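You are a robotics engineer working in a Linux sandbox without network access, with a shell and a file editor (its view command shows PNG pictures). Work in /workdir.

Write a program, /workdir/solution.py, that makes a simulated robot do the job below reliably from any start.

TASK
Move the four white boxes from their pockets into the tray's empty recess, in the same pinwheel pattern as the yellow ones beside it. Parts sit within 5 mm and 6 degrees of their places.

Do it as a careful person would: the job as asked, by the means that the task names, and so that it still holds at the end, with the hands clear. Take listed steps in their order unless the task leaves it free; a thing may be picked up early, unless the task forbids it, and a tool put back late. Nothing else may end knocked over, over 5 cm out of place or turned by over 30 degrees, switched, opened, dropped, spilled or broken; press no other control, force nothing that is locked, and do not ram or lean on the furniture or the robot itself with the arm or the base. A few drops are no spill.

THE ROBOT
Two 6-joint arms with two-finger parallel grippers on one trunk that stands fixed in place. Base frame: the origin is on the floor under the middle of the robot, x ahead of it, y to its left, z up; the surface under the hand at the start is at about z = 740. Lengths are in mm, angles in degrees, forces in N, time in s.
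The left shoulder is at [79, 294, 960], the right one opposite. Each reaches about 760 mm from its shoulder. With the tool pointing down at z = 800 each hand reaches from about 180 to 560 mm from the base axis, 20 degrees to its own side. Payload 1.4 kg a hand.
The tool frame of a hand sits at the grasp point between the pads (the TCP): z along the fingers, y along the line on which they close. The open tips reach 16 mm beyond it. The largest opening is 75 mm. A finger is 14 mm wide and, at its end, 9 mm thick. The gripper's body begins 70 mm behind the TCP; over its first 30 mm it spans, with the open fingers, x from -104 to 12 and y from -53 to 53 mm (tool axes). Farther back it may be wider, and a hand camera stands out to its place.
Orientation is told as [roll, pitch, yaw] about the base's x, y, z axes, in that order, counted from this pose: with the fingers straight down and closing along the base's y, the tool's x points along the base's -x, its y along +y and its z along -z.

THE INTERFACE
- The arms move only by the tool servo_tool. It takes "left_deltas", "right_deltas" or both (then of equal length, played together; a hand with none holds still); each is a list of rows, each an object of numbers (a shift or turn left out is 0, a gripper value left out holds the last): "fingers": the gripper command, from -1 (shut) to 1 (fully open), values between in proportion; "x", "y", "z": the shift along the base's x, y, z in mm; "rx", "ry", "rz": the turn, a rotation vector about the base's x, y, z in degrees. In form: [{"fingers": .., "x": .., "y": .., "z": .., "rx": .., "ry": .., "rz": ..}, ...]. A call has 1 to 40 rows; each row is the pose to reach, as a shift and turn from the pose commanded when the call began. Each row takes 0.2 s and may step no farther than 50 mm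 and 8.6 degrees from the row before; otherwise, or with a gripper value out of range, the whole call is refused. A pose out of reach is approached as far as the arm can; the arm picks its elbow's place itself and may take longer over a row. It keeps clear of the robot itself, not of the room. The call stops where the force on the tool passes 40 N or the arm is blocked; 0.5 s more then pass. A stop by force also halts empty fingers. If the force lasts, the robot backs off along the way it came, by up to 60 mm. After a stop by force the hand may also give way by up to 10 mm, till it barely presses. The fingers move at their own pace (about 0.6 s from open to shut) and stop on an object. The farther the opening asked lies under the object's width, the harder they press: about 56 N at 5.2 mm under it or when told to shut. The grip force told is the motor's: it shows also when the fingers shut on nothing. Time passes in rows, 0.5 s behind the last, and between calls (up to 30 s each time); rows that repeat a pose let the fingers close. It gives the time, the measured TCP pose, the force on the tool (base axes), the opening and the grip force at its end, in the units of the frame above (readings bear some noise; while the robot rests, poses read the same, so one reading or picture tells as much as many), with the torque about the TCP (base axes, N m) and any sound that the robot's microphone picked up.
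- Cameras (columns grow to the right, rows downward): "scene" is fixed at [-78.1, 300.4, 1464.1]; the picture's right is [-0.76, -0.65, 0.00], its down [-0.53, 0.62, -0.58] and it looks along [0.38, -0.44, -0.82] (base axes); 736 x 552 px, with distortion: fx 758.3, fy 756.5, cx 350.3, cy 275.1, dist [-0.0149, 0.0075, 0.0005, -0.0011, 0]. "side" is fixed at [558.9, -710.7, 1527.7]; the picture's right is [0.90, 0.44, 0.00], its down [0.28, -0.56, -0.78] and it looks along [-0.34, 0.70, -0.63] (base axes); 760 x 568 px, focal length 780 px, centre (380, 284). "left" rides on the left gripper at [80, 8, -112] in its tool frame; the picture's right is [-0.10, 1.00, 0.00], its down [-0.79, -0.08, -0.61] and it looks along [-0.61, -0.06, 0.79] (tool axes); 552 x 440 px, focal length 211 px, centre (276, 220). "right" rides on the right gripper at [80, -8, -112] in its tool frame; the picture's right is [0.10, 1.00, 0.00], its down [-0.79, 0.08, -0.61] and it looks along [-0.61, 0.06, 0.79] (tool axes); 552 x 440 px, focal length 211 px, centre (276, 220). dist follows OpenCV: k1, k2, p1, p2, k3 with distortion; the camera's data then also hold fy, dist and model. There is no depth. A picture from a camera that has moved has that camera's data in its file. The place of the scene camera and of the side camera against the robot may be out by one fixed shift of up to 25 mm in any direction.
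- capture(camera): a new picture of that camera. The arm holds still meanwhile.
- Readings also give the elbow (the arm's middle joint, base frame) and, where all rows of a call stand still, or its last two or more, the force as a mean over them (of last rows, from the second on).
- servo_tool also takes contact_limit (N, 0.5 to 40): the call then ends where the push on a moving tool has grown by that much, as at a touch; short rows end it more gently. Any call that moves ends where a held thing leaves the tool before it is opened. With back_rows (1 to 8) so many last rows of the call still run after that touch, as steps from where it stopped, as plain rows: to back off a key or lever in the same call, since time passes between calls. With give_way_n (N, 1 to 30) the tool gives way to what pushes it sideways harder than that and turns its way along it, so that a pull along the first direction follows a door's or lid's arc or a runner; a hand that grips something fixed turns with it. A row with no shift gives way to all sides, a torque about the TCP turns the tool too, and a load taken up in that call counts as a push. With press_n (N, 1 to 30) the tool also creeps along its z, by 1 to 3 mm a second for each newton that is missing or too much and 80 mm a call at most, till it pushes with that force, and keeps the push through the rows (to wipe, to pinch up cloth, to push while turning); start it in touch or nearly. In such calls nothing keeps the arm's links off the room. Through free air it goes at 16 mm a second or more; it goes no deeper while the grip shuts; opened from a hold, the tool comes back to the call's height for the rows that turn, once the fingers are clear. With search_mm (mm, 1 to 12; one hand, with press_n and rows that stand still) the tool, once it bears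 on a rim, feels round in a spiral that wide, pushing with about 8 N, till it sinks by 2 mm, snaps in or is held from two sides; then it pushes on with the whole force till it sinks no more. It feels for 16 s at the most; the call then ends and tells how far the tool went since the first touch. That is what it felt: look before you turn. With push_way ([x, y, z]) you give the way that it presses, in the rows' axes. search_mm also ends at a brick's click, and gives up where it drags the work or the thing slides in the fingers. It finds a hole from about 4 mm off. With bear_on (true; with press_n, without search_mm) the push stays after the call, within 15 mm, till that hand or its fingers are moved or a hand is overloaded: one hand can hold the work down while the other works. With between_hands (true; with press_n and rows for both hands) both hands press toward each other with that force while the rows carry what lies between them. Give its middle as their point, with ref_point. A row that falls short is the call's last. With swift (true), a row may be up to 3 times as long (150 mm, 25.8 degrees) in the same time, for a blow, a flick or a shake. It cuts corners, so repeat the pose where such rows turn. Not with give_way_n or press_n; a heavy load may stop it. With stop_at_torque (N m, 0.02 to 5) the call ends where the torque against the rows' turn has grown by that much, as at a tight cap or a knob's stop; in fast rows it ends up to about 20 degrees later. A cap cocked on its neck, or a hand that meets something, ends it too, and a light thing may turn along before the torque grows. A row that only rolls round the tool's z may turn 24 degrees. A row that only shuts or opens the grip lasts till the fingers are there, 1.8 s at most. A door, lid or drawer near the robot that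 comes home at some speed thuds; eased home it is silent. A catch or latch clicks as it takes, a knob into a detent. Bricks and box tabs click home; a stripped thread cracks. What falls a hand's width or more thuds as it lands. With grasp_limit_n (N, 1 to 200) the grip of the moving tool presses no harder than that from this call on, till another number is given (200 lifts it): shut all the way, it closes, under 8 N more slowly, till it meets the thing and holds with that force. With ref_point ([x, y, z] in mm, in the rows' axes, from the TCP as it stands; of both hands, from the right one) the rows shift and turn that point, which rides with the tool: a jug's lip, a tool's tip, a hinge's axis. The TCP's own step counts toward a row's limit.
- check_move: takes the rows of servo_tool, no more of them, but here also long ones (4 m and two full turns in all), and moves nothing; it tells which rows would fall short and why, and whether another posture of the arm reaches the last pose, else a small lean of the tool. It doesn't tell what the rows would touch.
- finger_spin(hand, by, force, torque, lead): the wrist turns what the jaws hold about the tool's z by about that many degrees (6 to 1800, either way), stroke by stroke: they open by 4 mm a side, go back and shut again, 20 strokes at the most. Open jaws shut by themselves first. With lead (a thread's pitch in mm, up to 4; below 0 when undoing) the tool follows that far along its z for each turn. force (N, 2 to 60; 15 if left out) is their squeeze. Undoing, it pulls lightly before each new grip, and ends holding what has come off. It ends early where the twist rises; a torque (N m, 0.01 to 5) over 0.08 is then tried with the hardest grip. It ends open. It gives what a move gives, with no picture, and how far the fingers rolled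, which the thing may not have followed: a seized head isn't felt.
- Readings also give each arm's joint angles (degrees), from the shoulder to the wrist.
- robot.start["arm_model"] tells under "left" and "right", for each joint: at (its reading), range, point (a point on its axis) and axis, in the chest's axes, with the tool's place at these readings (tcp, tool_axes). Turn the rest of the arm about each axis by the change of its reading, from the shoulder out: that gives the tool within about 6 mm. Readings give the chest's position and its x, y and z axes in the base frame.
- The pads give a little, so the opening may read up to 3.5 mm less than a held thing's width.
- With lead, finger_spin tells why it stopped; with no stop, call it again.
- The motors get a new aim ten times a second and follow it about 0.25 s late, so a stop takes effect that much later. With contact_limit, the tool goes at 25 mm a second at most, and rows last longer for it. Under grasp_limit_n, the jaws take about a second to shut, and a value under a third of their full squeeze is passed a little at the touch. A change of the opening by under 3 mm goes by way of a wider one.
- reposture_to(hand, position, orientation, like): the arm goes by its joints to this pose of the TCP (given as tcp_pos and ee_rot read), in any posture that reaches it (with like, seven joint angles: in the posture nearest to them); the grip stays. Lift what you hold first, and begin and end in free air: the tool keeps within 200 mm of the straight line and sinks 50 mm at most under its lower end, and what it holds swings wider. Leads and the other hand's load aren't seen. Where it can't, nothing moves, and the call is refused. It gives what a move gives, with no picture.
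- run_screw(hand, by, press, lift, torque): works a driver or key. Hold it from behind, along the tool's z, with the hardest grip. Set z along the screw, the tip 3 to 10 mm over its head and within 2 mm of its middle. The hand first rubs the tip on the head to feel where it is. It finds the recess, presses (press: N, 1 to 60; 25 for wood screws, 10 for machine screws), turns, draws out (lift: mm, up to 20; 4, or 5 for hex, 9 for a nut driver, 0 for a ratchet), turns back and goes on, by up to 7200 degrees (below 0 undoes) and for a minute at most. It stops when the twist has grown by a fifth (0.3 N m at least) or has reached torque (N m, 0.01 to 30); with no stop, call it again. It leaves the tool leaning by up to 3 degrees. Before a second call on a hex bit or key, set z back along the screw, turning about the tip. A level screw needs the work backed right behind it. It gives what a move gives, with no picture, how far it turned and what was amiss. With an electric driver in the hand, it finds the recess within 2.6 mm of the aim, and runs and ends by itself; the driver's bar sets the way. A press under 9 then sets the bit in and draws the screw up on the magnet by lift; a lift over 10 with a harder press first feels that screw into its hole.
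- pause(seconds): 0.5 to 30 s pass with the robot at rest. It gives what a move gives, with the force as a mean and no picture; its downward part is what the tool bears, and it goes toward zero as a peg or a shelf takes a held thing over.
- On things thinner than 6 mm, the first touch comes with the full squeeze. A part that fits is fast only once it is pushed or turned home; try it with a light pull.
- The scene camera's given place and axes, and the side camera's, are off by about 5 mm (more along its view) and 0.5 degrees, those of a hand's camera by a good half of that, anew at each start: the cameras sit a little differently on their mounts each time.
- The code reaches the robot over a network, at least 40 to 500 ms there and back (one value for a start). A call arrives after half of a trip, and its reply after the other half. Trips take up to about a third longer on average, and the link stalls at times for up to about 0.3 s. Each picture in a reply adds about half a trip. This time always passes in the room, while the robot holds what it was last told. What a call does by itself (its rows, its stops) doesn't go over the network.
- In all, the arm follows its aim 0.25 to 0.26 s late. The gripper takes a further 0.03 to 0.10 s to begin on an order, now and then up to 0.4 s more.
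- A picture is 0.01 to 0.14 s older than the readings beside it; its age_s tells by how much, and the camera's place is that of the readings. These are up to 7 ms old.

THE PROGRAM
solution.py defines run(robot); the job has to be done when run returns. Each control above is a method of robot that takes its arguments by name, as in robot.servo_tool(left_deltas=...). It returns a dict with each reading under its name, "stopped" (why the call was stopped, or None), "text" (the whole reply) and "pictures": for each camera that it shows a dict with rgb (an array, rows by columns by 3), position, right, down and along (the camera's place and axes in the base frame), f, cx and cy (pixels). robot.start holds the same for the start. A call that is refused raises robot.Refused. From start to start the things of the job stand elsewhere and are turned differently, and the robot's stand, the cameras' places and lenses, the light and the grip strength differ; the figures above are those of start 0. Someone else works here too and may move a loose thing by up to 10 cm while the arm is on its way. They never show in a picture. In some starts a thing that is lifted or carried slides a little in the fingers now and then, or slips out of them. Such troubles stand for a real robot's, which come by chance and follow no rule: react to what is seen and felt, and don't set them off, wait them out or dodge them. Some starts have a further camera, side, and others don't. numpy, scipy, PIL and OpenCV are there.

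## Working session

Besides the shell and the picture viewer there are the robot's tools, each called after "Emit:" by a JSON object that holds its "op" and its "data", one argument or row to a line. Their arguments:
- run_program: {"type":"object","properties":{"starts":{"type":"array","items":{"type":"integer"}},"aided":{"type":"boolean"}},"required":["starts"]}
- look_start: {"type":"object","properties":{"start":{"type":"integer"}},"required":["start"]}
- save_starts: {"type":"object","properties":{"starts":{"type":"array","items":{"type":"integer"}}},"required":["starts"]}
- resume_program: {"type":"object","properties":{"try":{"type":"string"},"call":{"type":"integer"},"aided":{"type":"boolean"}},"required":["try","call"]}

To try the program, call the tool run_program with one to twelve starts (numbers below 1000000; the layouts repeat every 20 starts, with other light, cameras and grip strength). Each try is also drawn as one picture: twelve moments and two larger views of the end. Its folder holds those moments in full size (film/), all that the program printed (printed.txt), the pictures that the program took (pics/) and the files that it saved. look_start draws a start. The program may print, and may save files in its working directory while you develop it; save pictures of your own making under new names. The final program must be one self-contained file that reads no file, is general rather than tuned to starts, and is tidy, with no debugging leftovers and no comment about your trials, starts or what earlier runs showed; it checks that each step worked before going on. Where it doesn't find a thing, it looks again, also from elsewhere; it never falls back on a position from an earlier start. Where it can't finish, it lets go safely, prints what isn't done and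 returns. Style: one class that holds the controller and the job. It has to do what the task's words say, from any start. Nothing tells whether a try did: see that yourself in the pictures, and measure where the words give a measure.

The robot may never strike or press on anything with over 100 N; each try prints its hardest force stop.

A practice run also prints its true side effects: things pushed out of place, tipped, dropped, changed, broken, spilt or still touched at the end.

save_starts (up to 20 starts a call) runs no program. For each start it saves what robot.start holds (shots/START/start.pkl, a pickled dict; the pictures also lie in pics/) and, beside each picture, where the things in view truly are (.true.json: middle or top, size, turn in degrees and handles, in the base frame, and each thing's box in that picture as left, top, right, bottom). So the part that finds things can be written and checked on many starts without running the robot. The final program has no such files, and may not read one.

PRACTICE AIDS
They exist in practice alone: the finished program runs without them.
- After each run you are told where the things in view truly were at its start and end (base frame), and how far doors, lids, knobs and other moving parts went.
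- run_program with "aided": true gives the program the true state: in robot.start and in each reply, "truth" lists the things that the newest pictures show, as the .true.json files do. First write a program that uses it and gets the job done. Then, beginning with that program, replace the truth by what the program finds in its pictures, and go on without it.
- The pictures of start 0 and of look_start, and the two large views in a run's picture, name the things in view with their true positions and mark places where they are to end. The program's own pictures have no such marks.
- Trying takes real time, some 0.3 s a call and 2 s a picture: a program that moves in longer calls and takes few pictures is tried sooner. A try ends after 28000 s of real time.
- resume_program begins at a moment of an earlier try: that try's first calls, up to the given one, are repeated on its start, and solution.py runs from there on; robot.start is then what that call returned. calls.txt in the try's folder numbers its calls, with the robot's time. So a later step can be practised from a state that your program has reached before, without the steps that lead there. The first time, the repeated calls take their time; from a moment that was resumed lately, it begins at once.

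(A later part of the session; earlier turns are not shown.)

```bash
cd /workdir/dev; ls; wc -l p*.py; ls /workdir/runs | tail -20; ls /workdir/runs/025_start1008 /workdir/runs/025_start1008/pics; cat /workdir/runs/025_start1008/printed.txt
```

```text
base.py
br.sh
cal1.py
cal2.pkl
cal2.py
cal3.py
chk.py
core.py
dbg.py
ex.sh
final_v8.py
kin.py
mk.sh
mkx.sh
mont.py
off.py
ov.py
p0_head.py
p0_init.py
p1_vision.py
p2_boxes.py
p3_arm.py
p4_look.py
p5_job.py
p6_tail.py
plot.py
t1.py
t10.py
t11.py
t12.py
t13.py
t14.py
t15.py
t16.py
t17.py
t18.py
t19.py
t2.py
t20.py
t21.py
t22.py
t23.py
t24.py
t25.py
t26.py
t27.py
t28.py
t29.py
t3.py
t30.py
t31.py
t32.py
t33.py
t34.py
t35.py
t36.py
t37.py
t38.py
t39.py
t4.pkl
t4.py
t5.py
t6.py
t7.py
t8.py
t9.py
tr.sh
unused.py
vw.py
x2.py
x3.py
x_base.py
zoom.py
  176 p0_head.py
   16 p0_init.py
  296 p1_vision.py
   72 p2_boxes.py
  210 p3_arm.py
  242 p4_look.py
  487 p5_job.py
    2 p6_tail.py
    6 plot.py
 1507 total
023_start327
023_start329
023_start342
023_start349
024_start361
024_start362
024_start365
024_start367
024_start369
024_start376
025_start1000
025_start1001
025_start1002
025_start1003
025_start1004
025_start1005
025_start1006
025_start1007
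025_start1008
025_start1009
/workdir/runs/025_start1008:
calls.txt
film
film.png
pics
printed.txt
solution.py

/workdir/runs/025_start1008/pics:
000_left.json
000_left.png
000_right.json
000_right.png
000_scene.json
000_scene.png
000_side.json
000_side.png
004_right.json
004_right.png
007_right.json
007_right.png
010_right.json
010_right.png
013_right.json
013_right.png
016_right.json
016_right.png
019_right.json
019_right.png
022_right.json
022_right.png
025_right.json
025_right.png
029_right.json
029_right.png
032_right.json
032_right.png
033_right.json
033_right.png
035_right.json
035_right.png
038_right.json
038_right.png
042_right.json
042_right.png
044_right.json
044_right.png
047_right.json
047_right.png
049_right.json
049_right.png
051_right.json
051_right.png
055_right.json
055_right.png
060_right.json
060_right.png
063_right.json
063_right.png
066_right.json
066_right.png
069_right.json
069_right.png
071_right.json
071_right.png
074_right.json
074_right.png
076_right.json
076_right.png
079_right.json
079_right.png
081_right.json
081_right.png
084_right.json
084_right.png
088_right.json
088_right.png
090_right.json
090_right.png
091_right.json
091_right.png
093_right.json
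093_right.png
095_right.json
095_right.png
099_right.json
099_right.png
101_right.json
101_right.png
103_right.json
103_right.png
105_right.json
105_right.png
108_right.json
108_right.png
110_right.json
110_right.png
113_right.json
113_right.png
116_right.json
116_right.png
120_right.json
120_right.png
123_right.json
123_right.png
127_right.json
127_right.png
130_right.json
130_right.png
134_right.json
134_right.png
137_right.json
137_right.png
141_right.json
141_right.png
144_right.json
144_right.png
148_right.json
148_right.png
151_right.json
151_right.png
154_right.json
154_right.png
156_right.json
156_right.png
157_right.json
157_right.png
159_right.json
159_right.png
161_right.json
161_right.png
165_right.json
165_right.png
167_right.json
167_right.png
169_right.json
169_right.png
171_right.json
171_right.png
173_right.json
173_right.png
175_right.json
175_right.png
177_right.json
177_right.png
179_right.json
179_right.png
182_right.json
182_right.png
185_right.json
185_right.png
188_right.json
188_right.png
191_right.json
191_right.png
195_right.json
195_right.png
198_right.json
198_right.png
201_right.json
201_right.png
205_right.json
205_right.png
208_right.json
208_right.png
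211_right.json
211_right.png
215_right.json
215_right.png
218_right.json
218_right.png
221_right.json
221_right.png
225_right.json
225_right.png
228_right.json
228_right.png
231_right.json
231_right.png
235_right.json
235_right.png
238_right.json
238_right.png
241_right.json
241_right.png
244_right.json
244_right.png
248_right.json
248_right.png
251_right.json
251_right.png
254_right.json
254_right.png
257_right.json
257_right.png
261_right.json
261_right.png
264_right.json
264_right.png
267_right.json
267_right.png
270_right.json
270_right.png
274_right.json
274_right.png
277_right.json
277_right.png
280_right.json
280_right.png
283_right.json
283_right.png
287_right.json
287_right.png
290_right.json
290_right.png
293_right.json
293_right.png
296_right.json
296_right.png
300_right.json
300_right.png
303_right.json
303_right.png
306_right.json
306_right.png
309_right.json
309_right.png
312_right.json
312_right.png
316_right.json
316_right.png
319_right.json
319_right.png
322_right.json
322_right.png
325_right.json
325_right.png
328_right.json
328_right.png
332_right.json
332_right.png
335_right.json
335_right.png
Not done: the last look showed 3 of the four places in the recess filled.
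```

View /tmp/ov.png

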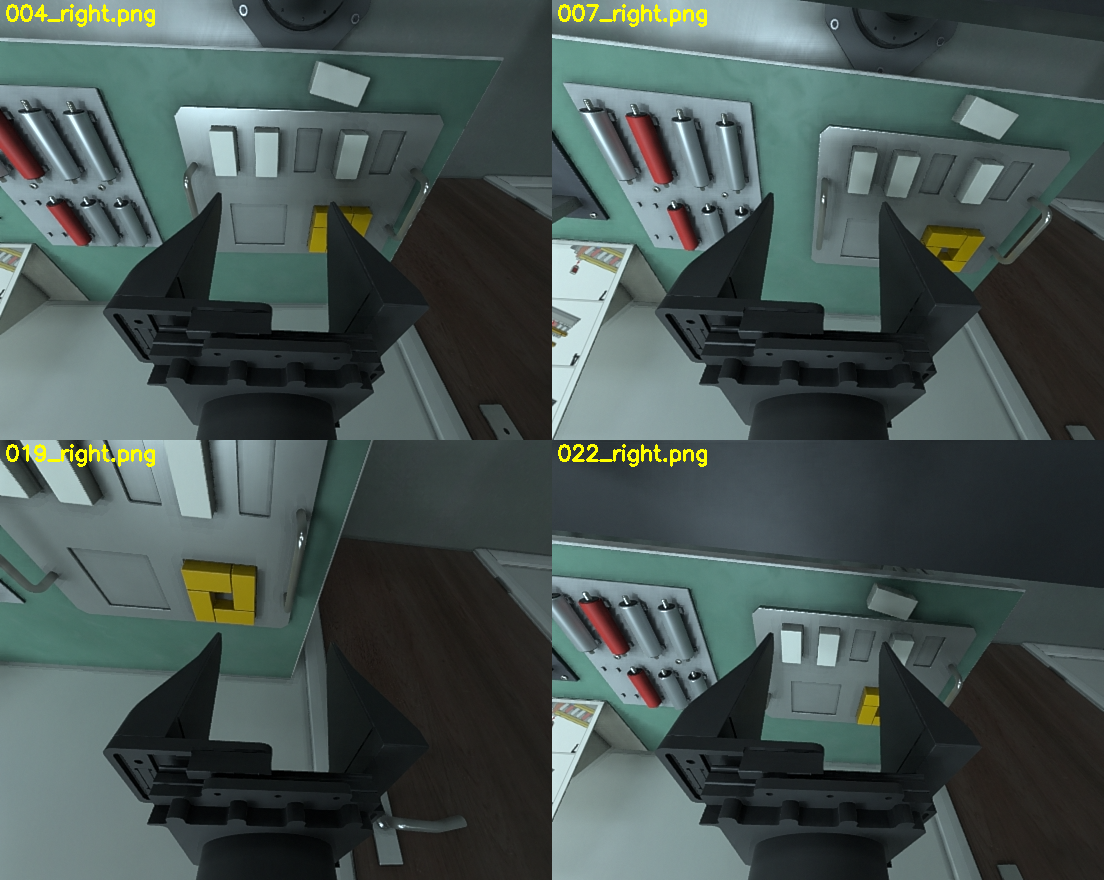

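```bash
cd /workdir/dev; cat p0_head.py p0_init.py p2_boxes.py
```

```text
"""Packs four white boxes into the tray's empty recess, in the pattern of the yellow ones.

The arms' readings are some millimetres and degrees off, so the work is steered by the hand
cameras: in each picture the edges of tray, fingers and boxes are fitted to their known shapes.
Poses are 4 x 4 matrices, in millimetres. The tray frame has its origin on the table under the
tray's middle, x from the pockets toward the recesses and z up.
"""
from functools import cache
from itertools import product
from types import SimpleNamespace

import cv2
import numpy as np
from scipy.spatial.transform import Rotation

HANDS = ("left", "right")
TABLE_Z = 740.0

# The tray and the boxes, in the tray frame.
TRAY_HALF = np.array([120.0, 160.0])
TRAY_TOP = 12.0
FLOOR = 7.0
POCKETS = [np.array([-72.0, 52.0 * k]) for k in range(-2, 3)]
POCKET_HALF = np.array([29.0, 15.0])
RECESS = np.array([55.0, -64.25])
RECESS_HALF = np.array([43.75, 43.75])
PATTERN = np.array([55.0, 64.25])
PATTERN_HALF = np.array([42.6, 42.6, 11.0])
HANDLE_BARS = [((0.0, 149.0 * side, 48.0), (56.0, 6.0, 6.0)) for side in (-1, 1)] + [
    ((50.0 * end, 149.0 * side, 27.0), (6.0, 6.0, 27.0)) for side in (-1, 1) for end in (-1, 1)]
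BOX_HALF = np.array([28.0, 14.0, 11.0])
ON_SIDE_HALF = BOX_HALF[[0, 2, 1]]
BEVEL = 0.6
SLOT_OFFSET = np.array([14.25, 28.75])
STAGES = [(-16.0, y) for y in (-80.0, -48.0, -16.0, 16.0)]
CLUTTER_TOP = 33.0
# A box in the recess whose roll has a sine above this rests with one side on the rim.
WEDGED = 0.072

# A finger's outline in the tool frame, y counted from its pad: camera-side edge and sloping edge.
FINGER_FRONT = np.array([[7, 2.0, 12.5], [7, 3.8, 2.5], [7, 7.3, -16.5], [7, 17.7, -40.5], [7, 22.0, -50.5]])
FINGER_BACK = np.array([[7, 0, 12.5], [-8.5, 0, 12.5], [-20, 0, 0], [-35.5, 0, -17], [-70, 0, -43.5]])
# The room that a finger takes up, in steps from its tip: each step's back (x), underside (z) and thickness.
FINGER_STEPS = np.array([[-7.5, 17.5, 9.0], [-32.5, 5.0, 9.0], [-53.5, -13.0, 18.0], [-76.0, -34.0, 22.0]])
CAMERA_BODY = (88.0, 0.0, -123.0)
CAMERA_HALF = np.array([17.0, 25.0, 17.0])
GRIP_DEPTH = 13.0
GRIP_PLAY = 17.0
SET_BACK = 21.0
PUSH_GAP = 2.0
PUSH_HEIGHT = 6.0
DOWNWARD = np.diag([-1.0, 1.0, -1.0, 1.0])
FAR_AWAY = np.array([[1, 0, 0, 0], [0, 1, 0, 0], [0, 0, 1, 2000], [0, 0, 0, 1.0]])

# The robot's own beam along the table's near edge, in the base frame.
BEAM = (58.0, 0.0, 828.0)
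BEAM_HALF = np.array([100.0, 900.0, 40.0])

# Costs in planning: of putting a box down on the way, and of what cannot be done.
DETOUR = 8.0
HOPELESS = 100.0

ELBOW_LEAST = 38.0
JOINT_MARGIN = 7.0
STRAIN_LIMIT = 28.0
PARKING = {"left": (270.0, 350.0, 980.0), "right": (270.0, -350.0, 980.0)}
LOOKOUTS = [(300, 130), (360, 260), (330, 20)]
OUTLOOKS = [(-100, -40), (-100, -150), (-90, 90), (-10, -70), (0, -210), (0, 130), (-170, -60), (70, -100)]
SEARCH_HEIGHTS = (170, 120, 200, 145, 170)

# Offsets of the hand, in millimetres and degrees, from which a doubtful fit of the tray is begun.
SCATTER = np.vstack([np.zeros(6), *(np.diag([8, 8, 8, 3.5, 3.5, 3.5]) * sign for sign in (-1, 1))])

# How a dropped box may lie, other than flat on its ground: its half size, its top's rise, its roll and pitch.
POSTURES = [(ON_SIDE_HALF, 6, 0, 0), (BOX_HALF, 20, 0, 0)] + [
    (BOX_HALF, rise, roll * sign, pitch * sign) for sign in (-1, 1)
    for rise, roll, pitch in ((0, 10, 0), (0, 0, 6), (8, 28, 0), (10, 0, 20))]
TIPPING_TURN = 50.0

# How an edge shows in a picture.
YELLOW, RIM, GROOVE, STEP, CREASE, DARK = range(6)


def shift(x=0.0, y=0.0, z=0.0):
    pose = np.eye(4)
    pose[:3, 3] = x, y, z
    return pose


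def turn(x=0.0, y=0.0, z=0.0):
    pose = np.eye(4)
    pose[:3, :3] = Rotation.from_rotvec([x, y, z], degrees=True).as_matrix()
    return pose


def inverse(pose):
    return np.linalg.inv(pose)


def carried(pose, points):
    return np.asarray(points) @ pose[:3, :3].T + pose[:3, 3]


def heading(pose):
    return np.degrees(np.arctan2(pose[1, 0], pose[0, 0]))


def rotation_vector(matrix):
    return Rotation.from_matrix(matrix[:3, :3]).as_rotvec(degrees=True)


def tilt(pose):
    return np.degrees(np.arccos(np.clip(pose[2, 2], -1, 1)))


def gap(goal, pose):
    """Shift and turn that lead from pose to goal, in the axes that both are given in."""
    return np.r_[goal[:3, 3] - pose[:3, 3], rotation_vector(goal[:3, :3] @ pose[:3, :3].T)]


def spacing(pose, other):
    """The level distance between two poses."""
    return np.linalg.norm(pose[:2, 3] - other[:2, 3])


def moved(pose, step):
    """The pose after a shift and a turn about its own origin, both in the outer axes."""
    result = turn(*step[3:]) @ pose
    result[:3, 3] = pose[:3, 3] + step[:3]
    return result


def between(start, goal, part):
    """A tool pose part of the way to goal; the hand turns the way that keeps it facing ahead."""
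    bearings = [heading(pose @ turn(z=90)) - 90 for pose in (start @ DOWNWARD, goal @ DOWNWARD)]
    first, last = (np.array(bearings) + 180) % 360 - 180
    rest = gap(turn(z=-last) @ goal, turn(z=-first) @ start)[3:]
    pose = turn(z=first + part * (last - first)) @ turn(*rest * part) @ turn(z=-first) @ start
    pose[:3, 3] = start[:3, 3] + part * (goal[:3, 3] - start[:3, 3])
    return pose


def corners(half):
    return np.array(list(product((-1, 1), repeat=3))) * half


def best_fit(fits):
    return max(fits, key=lambda fit: fit.merit)


def sole(half):
    """Points all over a box's underside."""
    return np.array(list(product(np.linspace(-1, 1, 7), np.linspace(-1, 1, 4), [-1]))) * half


def edge(start, end, outward, kind, pitch=4.0, margin=2.5):
    """Samples of a straight edge, one row each: point, direction, outward direction, kind, chance of showing."""
    start, end = np.asarray(start, float), np.asarray(end, float)
    length = np.linalg.norm(end - start)
    along = (end - start) / length
    reach = np.linspace(margin, length - margin, max(2, round(length / pitch)))
    return np.c_[start + reach[:, None] * along, np.tile(np.r_[along, outward, kind, 1], (len(reach), 1))]


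def sides(middle, half):
    """The four sides of a level rectangle: both ends and the outward direction."""
    for axis, sign in product((0, 1), (-1, 1)):
        outward, along = sign * np.eye(2)[axis], np.eye(2)[1 - axis]
        centre = middle + outward * half[:2]
        yield centre - along * half[:2], centre + along * half[:2], outward


class Setback(Exception):
    """A step did not work out; the job goes on from a fresh look."""


class PinwheelPacker:
    def __init__(self, robot):
        self.robot = robot
        self.state = dict(robot.start)
        self.arms = {hand: self.arm_model(hand) for hand in HANDS}
        self.grips = self.list_grips()
        self.pushers = self.list_pushers()
        self.hand = None
        self.tray = shift(400, 0, TABLE_Z)
        self.slots = []
        self.boxes = []
        self.lost_at = []
        self.held = None
        self.strain = np.zeros(3)
        self.failed_poses = []

    # ---- Finding the white boxes

    @staticmethod
    def ground(place):
        """The height of the surface on which a box with its middle at this place rests."""
        place = np.asarray(place)[..., :2]
        sunk = np.all(np.abs(place - RECESS) < RECESS_HALF - 11, axis=-1)
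        for pocket in POCKETS:
            sunk = sunk | np.all(np.abs(place - pocket) < 4, axis=-1)
        return np.where(sunk, FLOOR, np.where(np.all(np.abs(place) < TRAY_HALF, axis=-1), TRAY_TOP, 0.0))

    def lid_candidates(self, view):
        """Poses of level boxes at which the picture shows an even, pale rectangle like their top."""
        scale, size = 2.0, 360
        long, short = (BOX_HALF[:2] / scale).round().astype(int)
        pale = (view.tint[..., 0] < 0.1) & (np.abs(view.tint[..., 1]) < 0.035) & (view.rgb.mean(2) > 70)
        layers = cv2.merge([view.tint[..., 2], np.float32(pale), np.float32(view.clear)])
        found = []
        for ground, angle in product((0.0, FLOOR, TRAY_TOP), range(0, 180, 6)):
            frame = shift(-40, -20, ground + 2 * BOX_HALF[2]) @ turn(z=angle)
            light, pale, clear = cv2.split(self.plan_view(view, layers, view.tray @ frame, size, scale))
            inner = (2 * long - 3, 2 * short - 3)
            rough = np.sqrt(np.abs(cv2.blur(light * light, inner) - cv2.blur(light, inner) ** 2))
            sidelong, endlong = cv2.blur(light, (long - 1, 1)), cv2.blur(light, (1, 2 * short - 3))
            steps = [np.roll(endlong, sign * (long - 1), 1) - np.roll(endlong, sign * (long + 1), 1)
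                     for sign in (-1, 1)]
            steps += [np.roll(np.roll(sidelong, sign * (short - 1), 0) - np.roll(sidelong, sign * (short + 1), 0),
                              end * (long // 2), 1) for sign in (-1, 1) for end in (-1, 1)]
            score = np.mean([np.sqrt(np.clip(np.maximum(step, -0.6 * step), 0, 0.4)) for step in steps], axis=0)
            score = (score - rough) * (cv2.blur(pale * clear, inner) > 0.85)
            rows, columns = np.nonzero((score > 0.2) & (score == cv2.dilate(score, np.ones((7, 7)))))
            places = carried(frame, np.c_[(np.c_[columns, rows] - size / 2) * scale, np.zeros(len(rows))])
            found += [(score[row, column], shift(*place[:2], ground + BOX_HALF[2]) @ turn(z=angle))
                      for row, column, place in zip(rows, columns, places) if self.ground(place) == ground]
        best = []
        for _, pose in sorted(found, key=lambda item: -item[0]):
            if all(spacing(pose, other) > 10 for other in best):
                best.append(pose)
        return best[:10]

    def fit_box(self, view, box, prior, spread, windows, pivot=np.eye(4), start=None):
        """Fits a box's pose in the tray frame; also gives how well the picture bears it out."""
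        start = prior if start is None else start
        fit = self.fit(view, view.tray @ start, lambda eye: self.box_edges(box, start, eye),
                       view.tray @ prior, spread, windows, pivot)
        fit.pose = inverse(view.tray) @ fit.pose
        return fit

    def lid_looks(self, view, box):
        """How blotchy a box's top is, apart from even shading, and by how much it outshines what lies around it."""
        def shown(points):
            points = carried(box.pose, np.c_[points, np.full(len(points), box.half[2])])
            spot = self.pixels(view, carried(view.tray, points))[None]
            seen = self.sample(view.clear, spot)[0] > 0
            seen &= ~self.hidden(inverse(view.tray)[:3, 3], points, self.screens(without=box))
            return np.log(self.sample(view.rgb, spot)[0].mean(1) + 5), seen

        grid = np.array(list(product(np.linspace(-1, 1, 13), np.linspace(-1, 1, 7)))) * (box.half[:2] - 3)
        light, seen = shown(grid)
        if seen.mean() < 0.4:
            return SimpleNamespace(rough=1.0, contrast=0.0)
        plane = np.c_[grid, np.ones(len(grid))][seen]
        blotches = light[seen] - plane @ np.linalg.lstsq(plane, light[seen], rcond=None)[0]
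        contrast = []
        for start, end, outward in sides(np.zeros(2), box.half):
            line = np.linspace(start, end, 14)[1:-1]
            (inside, seen_in), *outside = (shown(line + reach * outward) for reach in (-3, 2.5, 5))
            both = seen_in & outside[0][1] & outside[1][1]
            if both.sum() > 3:
                contrast.append(max(0.0, min(np.median((inside - level)[both]) for level, _ in outside)))
        return SimpleNamespace(rough=blotches.std(), contrast=np.mean(contrast) if contrast else 0.0)
```

```bash
cd /workdir/dev; cat p1_vision.py
```

```text
    # ---- Pictures and edge fitting

    @staticmethod
    def develop(picture):
        """A picture with the layers that the edge search uses, and its camera's pose as read."""
        rgb = cv2.GaussianBlur(picture["rgb"].astype(np.float32), (0, 0), 0.6)
        red, green, blue = cv2.split(rgb)
        total = red + green + blue + 20
        yellowness = (np.minimum(red, green) - blue) / total
        greenness = (green - red) / total
        read = shift(*picture["position"])
        axes = np.c_[picture["right"], picture["down"], picture["along"]]
        read[:3, :3] = Rotation.from_matrix(axes).as_matrix()
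        return SimpleNamespace(
            rgb=rgb, tint=cv2.merge([yellowness, greenness, np.log(total)]), read=read,
            focal=picture["f"], centre=np.array([picture["cx"], picture["cy"]]) - 0.5,
            clear=np.ones(total.shape, np.uint8))

    @staticmethod
    def pixels(view, points):
        """Where points, given in the camera's frame, show in the picture."""
        return points[..., :2] / np.maximum(points[..., 2:], 1.0) * view.focal + view.centre

    @staticmethod
    def sample(layer, pixels):
        pixels = pixels.astype(np.float32)
        flat = pixels.reshape(len(pixels), -1, 2)
        values = cv2.remap(layer, flat[..., 0], flat[..., 1], cv2.INTER_LINEAR)
        return values.reshape(pixels.shape[:-1] + layer.shape[2:])

    @staticmethod
    def hidden(eye, points, solids):
        """Which points lie behind or in one of the solids, each a pose and a half size."""
        result = np.zeros(len(points), bool)
        for pose, half in solids:
            local = inverse(pose)
            origin = carried(local, eye)
            ray = carried(local, points) - origin + 1e-9
            first, second = (-half - origin) / ray, (half - origin) / ray
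            enter, leave = np.minimum(first, second).max(1), np.maximum(first, second).min(1)
            result |= (enter < leave) & (enter < 1) & (leave > 0)
        return result

    def profiles(self, view, pose, edges, window):
        """For each edge sample in sight, how much it looks like its edge at offsets across it."""
        points = carried(pose, edges[:, :3])
        spot = self.pixels(view, points)
        height, width = view.clear.shape
        seen = (points[:, 2] > 25) & np.all((spot > 3) & (spot < [width - 4, height - 4]), axis=1)
        column, row = spot[seen].round().astype(int).T
        seen[seen] = (view.clear[row, column] > 0) | (edges[seen, 9] == DARK)
        edges, spot = edges[seen], spot[seen]
        if not len(edges):
            return None
        along = self.pixels(view, carried(pose, edges[:, :3] + edges[:, 3:6])) - spot
        along /= np.linalg.norm(along, axis=1, keepdims=True) + 1e-9
        across = np.c_[-along[:, 1], along[:, 0]]
        outward = self.pixels(view, carried(pose, edges[:, :3] + edges[:, 6:9])) - spot
        across *= np.where((outward * across).sum(1) < 0, -1, 1)[:, None]
        offsets = np.arange(-window - 2, window + 2.01, 0.25)
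        grid = (spot[:, None, None] + across[:, None, None] * offsets[:, None, None]
                + along[:, None, None] * np.array([-1.5, 0.0, 1.5])[:, None])
        rgb, tint = self.sample(view.rgb, grid).mean(2), self.sample(view.tint, grid).mean(2)
        level = rgb.mean(2)
        step = np.linalg.norm(rgb[:, 5:-11] - rgb[:, 11:-5], axis=2) / (level.mean(1)[:, None] + 10)
        drop = tint[:, :-16] - tint[:, 16:]
        groove = (np.minimum(level[:, 2:-14], level[:, 14:-2]) - level[:, 8:-8]) / (level[:, 8:-8] + 10)
        ridge = (level[:, 8:-8] - np.maximum(level[:, 2:-14], level[:, 14:-2])) / (level[:, 8:-8] + 10)
        by_kind = np.stack([step * np.clip(drop[..., 0] / 0.15, 0, 1),
                            step * np.clip(-drop[..., 1] / 0.04, 0, 1),
                            2 * groove, step, step + 4 * ridge.clip(0),
                            step * np.clip(-drop[..., 2] / 0.3, 0, 1)])
        response = by_kind[edges[:, 9].astype(int), np.arange(len(edges))]
        return SimpleNamespace(edges=edges, spot=spot, across=across, offsets=offsets[8:-8], response=response)

    @staticmethod
    def matches(found, window):
        """The best offset of each profile, to a fraction of a pixel, and whether it is a clear one."""
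        response, offsets = found.response, found.offsets
        peak = np.zeros_like(response, bool)
        peak[:, 1:-1] = (response[:, 1:-1] > response[:, :-2]) & (response[:, 1:-1] >= response[:, 2:])
        merit = peak * np.sqrt(np.clip(response, 0, 0.6)) * np.exp(-0.5 * (offsets / window) ** 2)
        best = np.clip(merit.argmax(1), 1, len(offsets) - 2)
        rows = np.arange(len(best))
        before, top, after = (response[rows, best + k] for k in (-1, 0, 1))
        fraction = np.clip(0.5 * (before - after) / (before - 2 * top + after - 1e-9), -1, 1)
        return offsets[best] + 0.25 * fraction, peak[rows, best] & (top > 0.06)

    def fit(self, view, pose, edges_from, prior, spread, windows, pivot=np.eye(4)):
        """Fits a body's pose in the camera's frame to its edges in the picture, starting from pose.

        edges_from(eye) gives the edge samples that show from that point, in the body's frame.
        spread tells how far the body may lie from prior, along and about the axes of pivot.
        Returns the pose and the number of samples in sight; of those that agree with the pose, the share,
        the count and, as merit, the product of both.
        """
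        stiffness = np.diag(1 / np.square(np.asarray(spread, float)))
        result = SimpleNamespace(pose=pose, samples=0, share=0.0, count=0, merit=0.0)
        for window in windows:
            found = self.profiles(view, result.pose, edges_from(inverse(result.pose)[:3, 3]), window)
            if found is None:
                break
            offset, clear = self.matches(found, window)
            goal = found.spot + found.across * offset[:, None]
            local, across, scale = carried(inverse(pivot), found.edges[:, :3]), found.across, max(0.35, window / 4)
            frame = result.pose @ pivot
            for _ in range(4):
                points = carried(frame, local)
                miss = ((goal - self.pixels(view, points)) * across).sum(1)
                pull = np.c_[across, -(across * points[:, :2]).sum(1) / points[:, 2]]
                pull = (pull * view.focal / points[:, 2:]) @ frame[:3, :3]
                slope = np.c_[pull, np.radians(np.cross(local, pull))]
                weight = clear / (1 + (miss / scale) ** 2) / (3 * scale) ** 2
                home = gap(inverse(frame) @ prior @ pivot, np.eye(4))
                step = np.linalg.solve(slope.T @ (slope * weight[:, None]) + stiffness,
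                                       slope.T @ (miss * weight) + stiffness @ home)
                frame = frame @ moved(np.eye(4), step)
            agree = clear & (np.abs(miss) < 0.8)
            count, samples = int(agree.sum()), np.maximum(agree, found.edges[:, 10]).sum()
            result = SimpleNamespace(pose=frame @ inverse(pivot), samples=samples, share=count / samples,
                                     count=count, merit=count ** 2 / samples)
        return result

    def slid_into_place(self, view, pose, edges, window):
        """The pose after the swing of the camera that lays the edges best onto the picture's."""
        found = self.profiles(view, pose, edges, window)
        if found is None:
            return pose
        response = cv2.dilate(np.clip(found.response, 0, 0.3).astype(np.float32), np.ones((1, 17)))
        steps = np.arange(-window, window + 1, 2.0)
        swings = np.array(list(product(steps, steps, np.arange(-4.5, 5, 1.5) * window / 30)))
        x, y = ((found.spot - view.centre) / view.focal).T
        flow = np.stack([np.c_[1 + x * x, x * y], np.c_[x * y, 1 + y * y],
                         np.radians(np.c_[-y, x]) * view.focal])
        index = ((swings @ (flow * found.across).sum(2) + window) * 4).round().astype(int)
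        inside = (index >= 0) & (index < response.shape[1])
        votes = (response[np.arange(len(x)), np.clip(index, 0, response.shape[1] - 1)] * inside).sum(1)
        right, down, roll = swings[votes.argmax()]
        return turn(np.degrees(-down / view.focal), np.degrees(right / view.focal), roll) @ pose

    # ---- The shapes

    def beam(self):
        return inverse(self.tray) @ shift(*BEAM), BEAM_HALF

    def fixtures(self):
        """The yellow pattern, the robot's beam and the tray's handles, as poses and half sizes."""
        handles = [(shift(*middle), np.array(half)) for middle, half in HANDLE_BARS]
        return [(shift(*PATTERN, FLOOR + BOX_HALF[2]), PATTERN_HALF), self.beam(), *handles]

    def solids(self, without=None):
        """The fixtures and the white boxes."""
        return self.fixtures() + [(box.pose, box.half) for box in self.boxes if box is not without]

    def screens(self, without=None):
        """The solids as they block the view: the beam's place is only roughly known, the handles are round."""
        margins = [-0.4, -10.0] + [-2.0] * len(HANDLE_BARS) + [1.3] * len(self.boxes)
        return [(pose, half + margin) for (pose, half), margin in zip(self.solids(without), margins)]

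    def in_sight(self, edges, pose, eye, screens):
        """Those edge samples of a body at pose that no screen hides; near the beam, they may be hidden all the same."""
        eye, points = carried(pose, eye), carried(pose, edges[:, :3])
        edges[self.hidden(eye, points, [(self.beam()[0], BEAM_HALF + 8)]), 10] = 0.3
        return edges[~self.hidden(eye, points, screens)]

    def tray_edges(self, eye):
        """The edges of the tray, its hollows and the yellow pattern that show from eye."""
        rows = []
        for start, end, outward in sides(np.zeros(2), TRAY_HALF):
            facing = (eye[:2] - start) @ outward > 0
            for z, kind in ((0.0, RIM), (TRAY_TOP, STEP)) if facing else ((TRAY_TOP, RIM),):
                rows.append(edge([*start, z], [*end, z], [*outward, 0], kind, 7, 14))
        hollows = [(RECESS, RECESS_HALF)] + [
            (pocket, POCKET_HALF) for pocket in POCKETS
            if all(np.linalg.norm(box.pose[:2, 3] - pocket) > 20 for box in self.boxes)]
        for middle, half in hollows:
            for start, end, outward in sides(middle, half):
                if (eye[:2] - start) @ outward < 0:
                    rows.append(edge([*start, FLOOR + 2], [*end, FLOOR + 2], [*outward, 0], GROOVE, 4, 4))
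        top = FLOOR + 2 * BOX_HALF[2] - 0.2
        for start, end, outward in sides(PATTERN, PATTERN_HALF):
            facing = (eye[:2] - start) @ outward > 0
            rows.append(edge([*start, top], [*end, top], [*outward, 0], STEP if facing else YELLOW, 6))
            if facing and (eye[:2] - start) @ outward > 0.25 * eye[2]:
                rows.append(edge([*start + outward, TRAY_TOP - 1], [*end + outward, TRAY_TOP - 1],
                                 [*outward, 0], YELLOW, 6))
        base = shift(z=FLOOR / 2), np.r_[TRAY_HALF, FLOOR / 2] - 0.2
        return self.in_sight(np.vstack(rows), np.eye(4), eye, [base, *self.screens()])

    def box_edges(self, box, pose, eye):
        """The box's rounded edges that show from eye, in its own frame; a resting box's foot is left out."""
        rows, normals = [], np.eye(3)
        for axis, first, second in product(range(3), (-1, 1), (-1, 1)):
            faces = first * normals[axis - 1], second * normals[axis - 2]
            middle = (faces[0] + faces[1]) * (box.half - BEVEL)
            sight = (eye - middle) / np.linalg.norm(eye - middle)
            narrow, wide = sorted(faces, key=lambda face: face @ sight)
            foot = middle[2] < 0 and box is not self.held
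            sliver = 0 < narrow @ sight < 0.08 and wide[2] == 0
            if wide @ sight > 0.08 and not foot and not sliver:
                crease = narrow @ sight > 0.08
                bulge = narrow + wide if crease else narrow * (wide @ sight) - wide * min(0, narrow @ sight)
                middle = middle + BEVEL * bulge / np.linalg.norm(bulge)
                run = normals[axis] * box.half
                rows.append(edge(middle - run, middle + run, narrow, CREASE if crease else STEP, 2.5))
        tray = shift(z=TRAY_TOP / 2), np.r_[TRAY_HALF, TRAY_TOP / 2]
        return self.in_sight(np.vstack(rows), pose, eye, [tray, *self.screens(without=box)])

    @staticmethod
    def finger_outline(opening, side):
        return [(line + [0, opening / 2, 0]) * [1, side, 1] for line in (FINGER_FRONT, FINGER_BACK)]

    def finger_edges(self, opening):
        rows = []
        for side in (-1, 1):
            front, back = self.finger_outline(opening, side)
            for line, outward in ((front, side), (back[:4], -side)):
                rows += [edge(start, end, [0, outward, 0], DARK, 1.5, 2)
                         for start, end in zip(line[:-1], line[1:])]
        return np.vstack(rows)

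    def mask_gripper(self, view, opening):
        """Marks what the hand's own fingers and body hide."""
        outlines = [[[7, -70, -50], [7, 70, -50], [7, 70, -110], [7, -70, -110]]]
        for side in (-1, 1):
            front, back = self.finger_outline(opening, side)
            outlines.append(np.vstack([front[::-1], back]))
        for outline in outlines:
            spots = self.pixels(view, carried(inverse(view.mount), outline))
            cv2.fillPoly(view.clear, [spots.round().astype(np.int32)], 0)
        view.clear = cv2.erode(view.clear, np.ones((7, 7), np.uint8))

    def calibrate(self, view, arm, opening):
        """Finds from the open fingers where the camera really sits on the hand."""
        edges = self.finger_edges(opening)
        nominal = inverse(arm.read_mount)
        trials = [self.fit(view, shift(z=depth) @ nominal, lambda eye: edges, nominal, [6, 6, 6, 0.2, 0.2, 0.2],
                           (12, 8, 5, 3, 2, 1.5)) for depth in (-8, 0, 8)]
        arm.mount_fits.append(max(trials, key=lambda trial: trial.share))
        best = max(fit.share for fit in arm.mount_fits)
        steps = [gap(inverse(fit.pose), arm.read_mount) for fit in arm.mount_fits if fit.share >= 0.85 * best]
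        arm.mount = moved(arm.read_mount, np.median(steps, axis=0))

    # ---- Finding the tray

    def fit_tray(self, view, guess, doubt, offsets=((0,) * 6,)):
        """Fits the tray's pose in the camera's frame, from a guess and from offsets to it.

        doubt tells by how many millimetres and degrees the guess may have the hand wrong.
        """
        pivot = inverse(view.mount @ guess)
        trials = []
        for offset in offsets:
            start = guess @ pivot @ moved(np.eye(4), np.array(offset)) @ inverse(pivot)
            if doubt[0] > 3:
                start = self.slid_into_place(view, start, self.tray_edges(inverse(start)[:3, 3]),
                                             24 if doubt[0] < 12 else 34)
            trials.append(self.fit(view, start, self.tray_edges, guess, np.repeat(doubt, 3), (6, 4, 2.5, 1.5), pivot))
        return best_fit(trials)

    @staticmethod
    def plan_view(view, layer, frame, size, scale):
        """The layer as it would lie on the x-y plane of a frame, given in the camera's, around its origin."""
        to_camera = frame @ shift(-size * scale / 2, -size * scale / 2)
        lens = np.array([[view.focal, 0, view.centre[0]], [0, view.focal, view.centre[1]], [0, 0, 1]])
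        mapping = lens @ (to_camera[:3, [0, 1, 3]] * [scale, scale, 1])
        plan = cv2.warpPerspective(layer, mapping, (size, size), flags=cv2.INTER_LINEAR | cv2.WARP_INVERSE_MAP)
        depth = mapping[2, 0] * np.arange(size) + mapping[2, 1] * np.arange(size)[:, None] + mapping[2, 2]
        plan[depth < 30] = 0
        return plan

    def tray_guesses(self, view):
        """Poses in the camera's frame at which green mat around and yellow within look most like the tray."""
        def total(plan, half):
            return cv2.boxFilter(plan, -1, tuple(2 * np.round(half[:2] / scale).astype(int) + 1), normalize=False)

        scale, size = 5.0, 240
        green = np.clip(view.tint[..., 1] / 0.04 - 0.5, 0, 1) * view.clear
        yellow = np.float32(view.tint[..., 0] > 0.17) * view.clear
        found = []
        for angle in range(0, 360, 6):
            frame = inverse(view.read) @ shift(450, 0, TABLE_Z) @ turn(z=angle)
            mat = self.plan_view(view, green, frame @ shift(z=TRAY_TOP / 2), size, scale)
            pattern = self.plan_view(view, 1.5 * yellow - 0.5 * view.clear.astype(np.float32),
                                     frame @ shift(*PATTERN, 25), size, scale)
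            score = total(mat, TRAY_HALF + 20) - 3 * total(mat, TRAY_HALF - 5) + 4 * total(pattern, PATTERN_HALF)
            _, most, _, spot = cv2.minMaxLoc(score)
            found.append((most, frame @ shift(*(np.array(spot) - size / 2) * scale)))
        scores = np.array([score for score, _ in found])
        peak = (scores >= np.roll(scores, 1)) & (scores >= np.roll(scores, -1))
        return [found[k][1] for k in np.argsort(-scores) if peak[k]][:3]

    def find_tray(self, view):
        """The fit of the tray, found afresh wherever it stands."""
        first = best_fit(self.fit_tray(view, guess, (25, 5)) for guess in self.tray_guesses(view))
        return self.fit_tray(view, first.pose, (25, 5), SCATTER)
```

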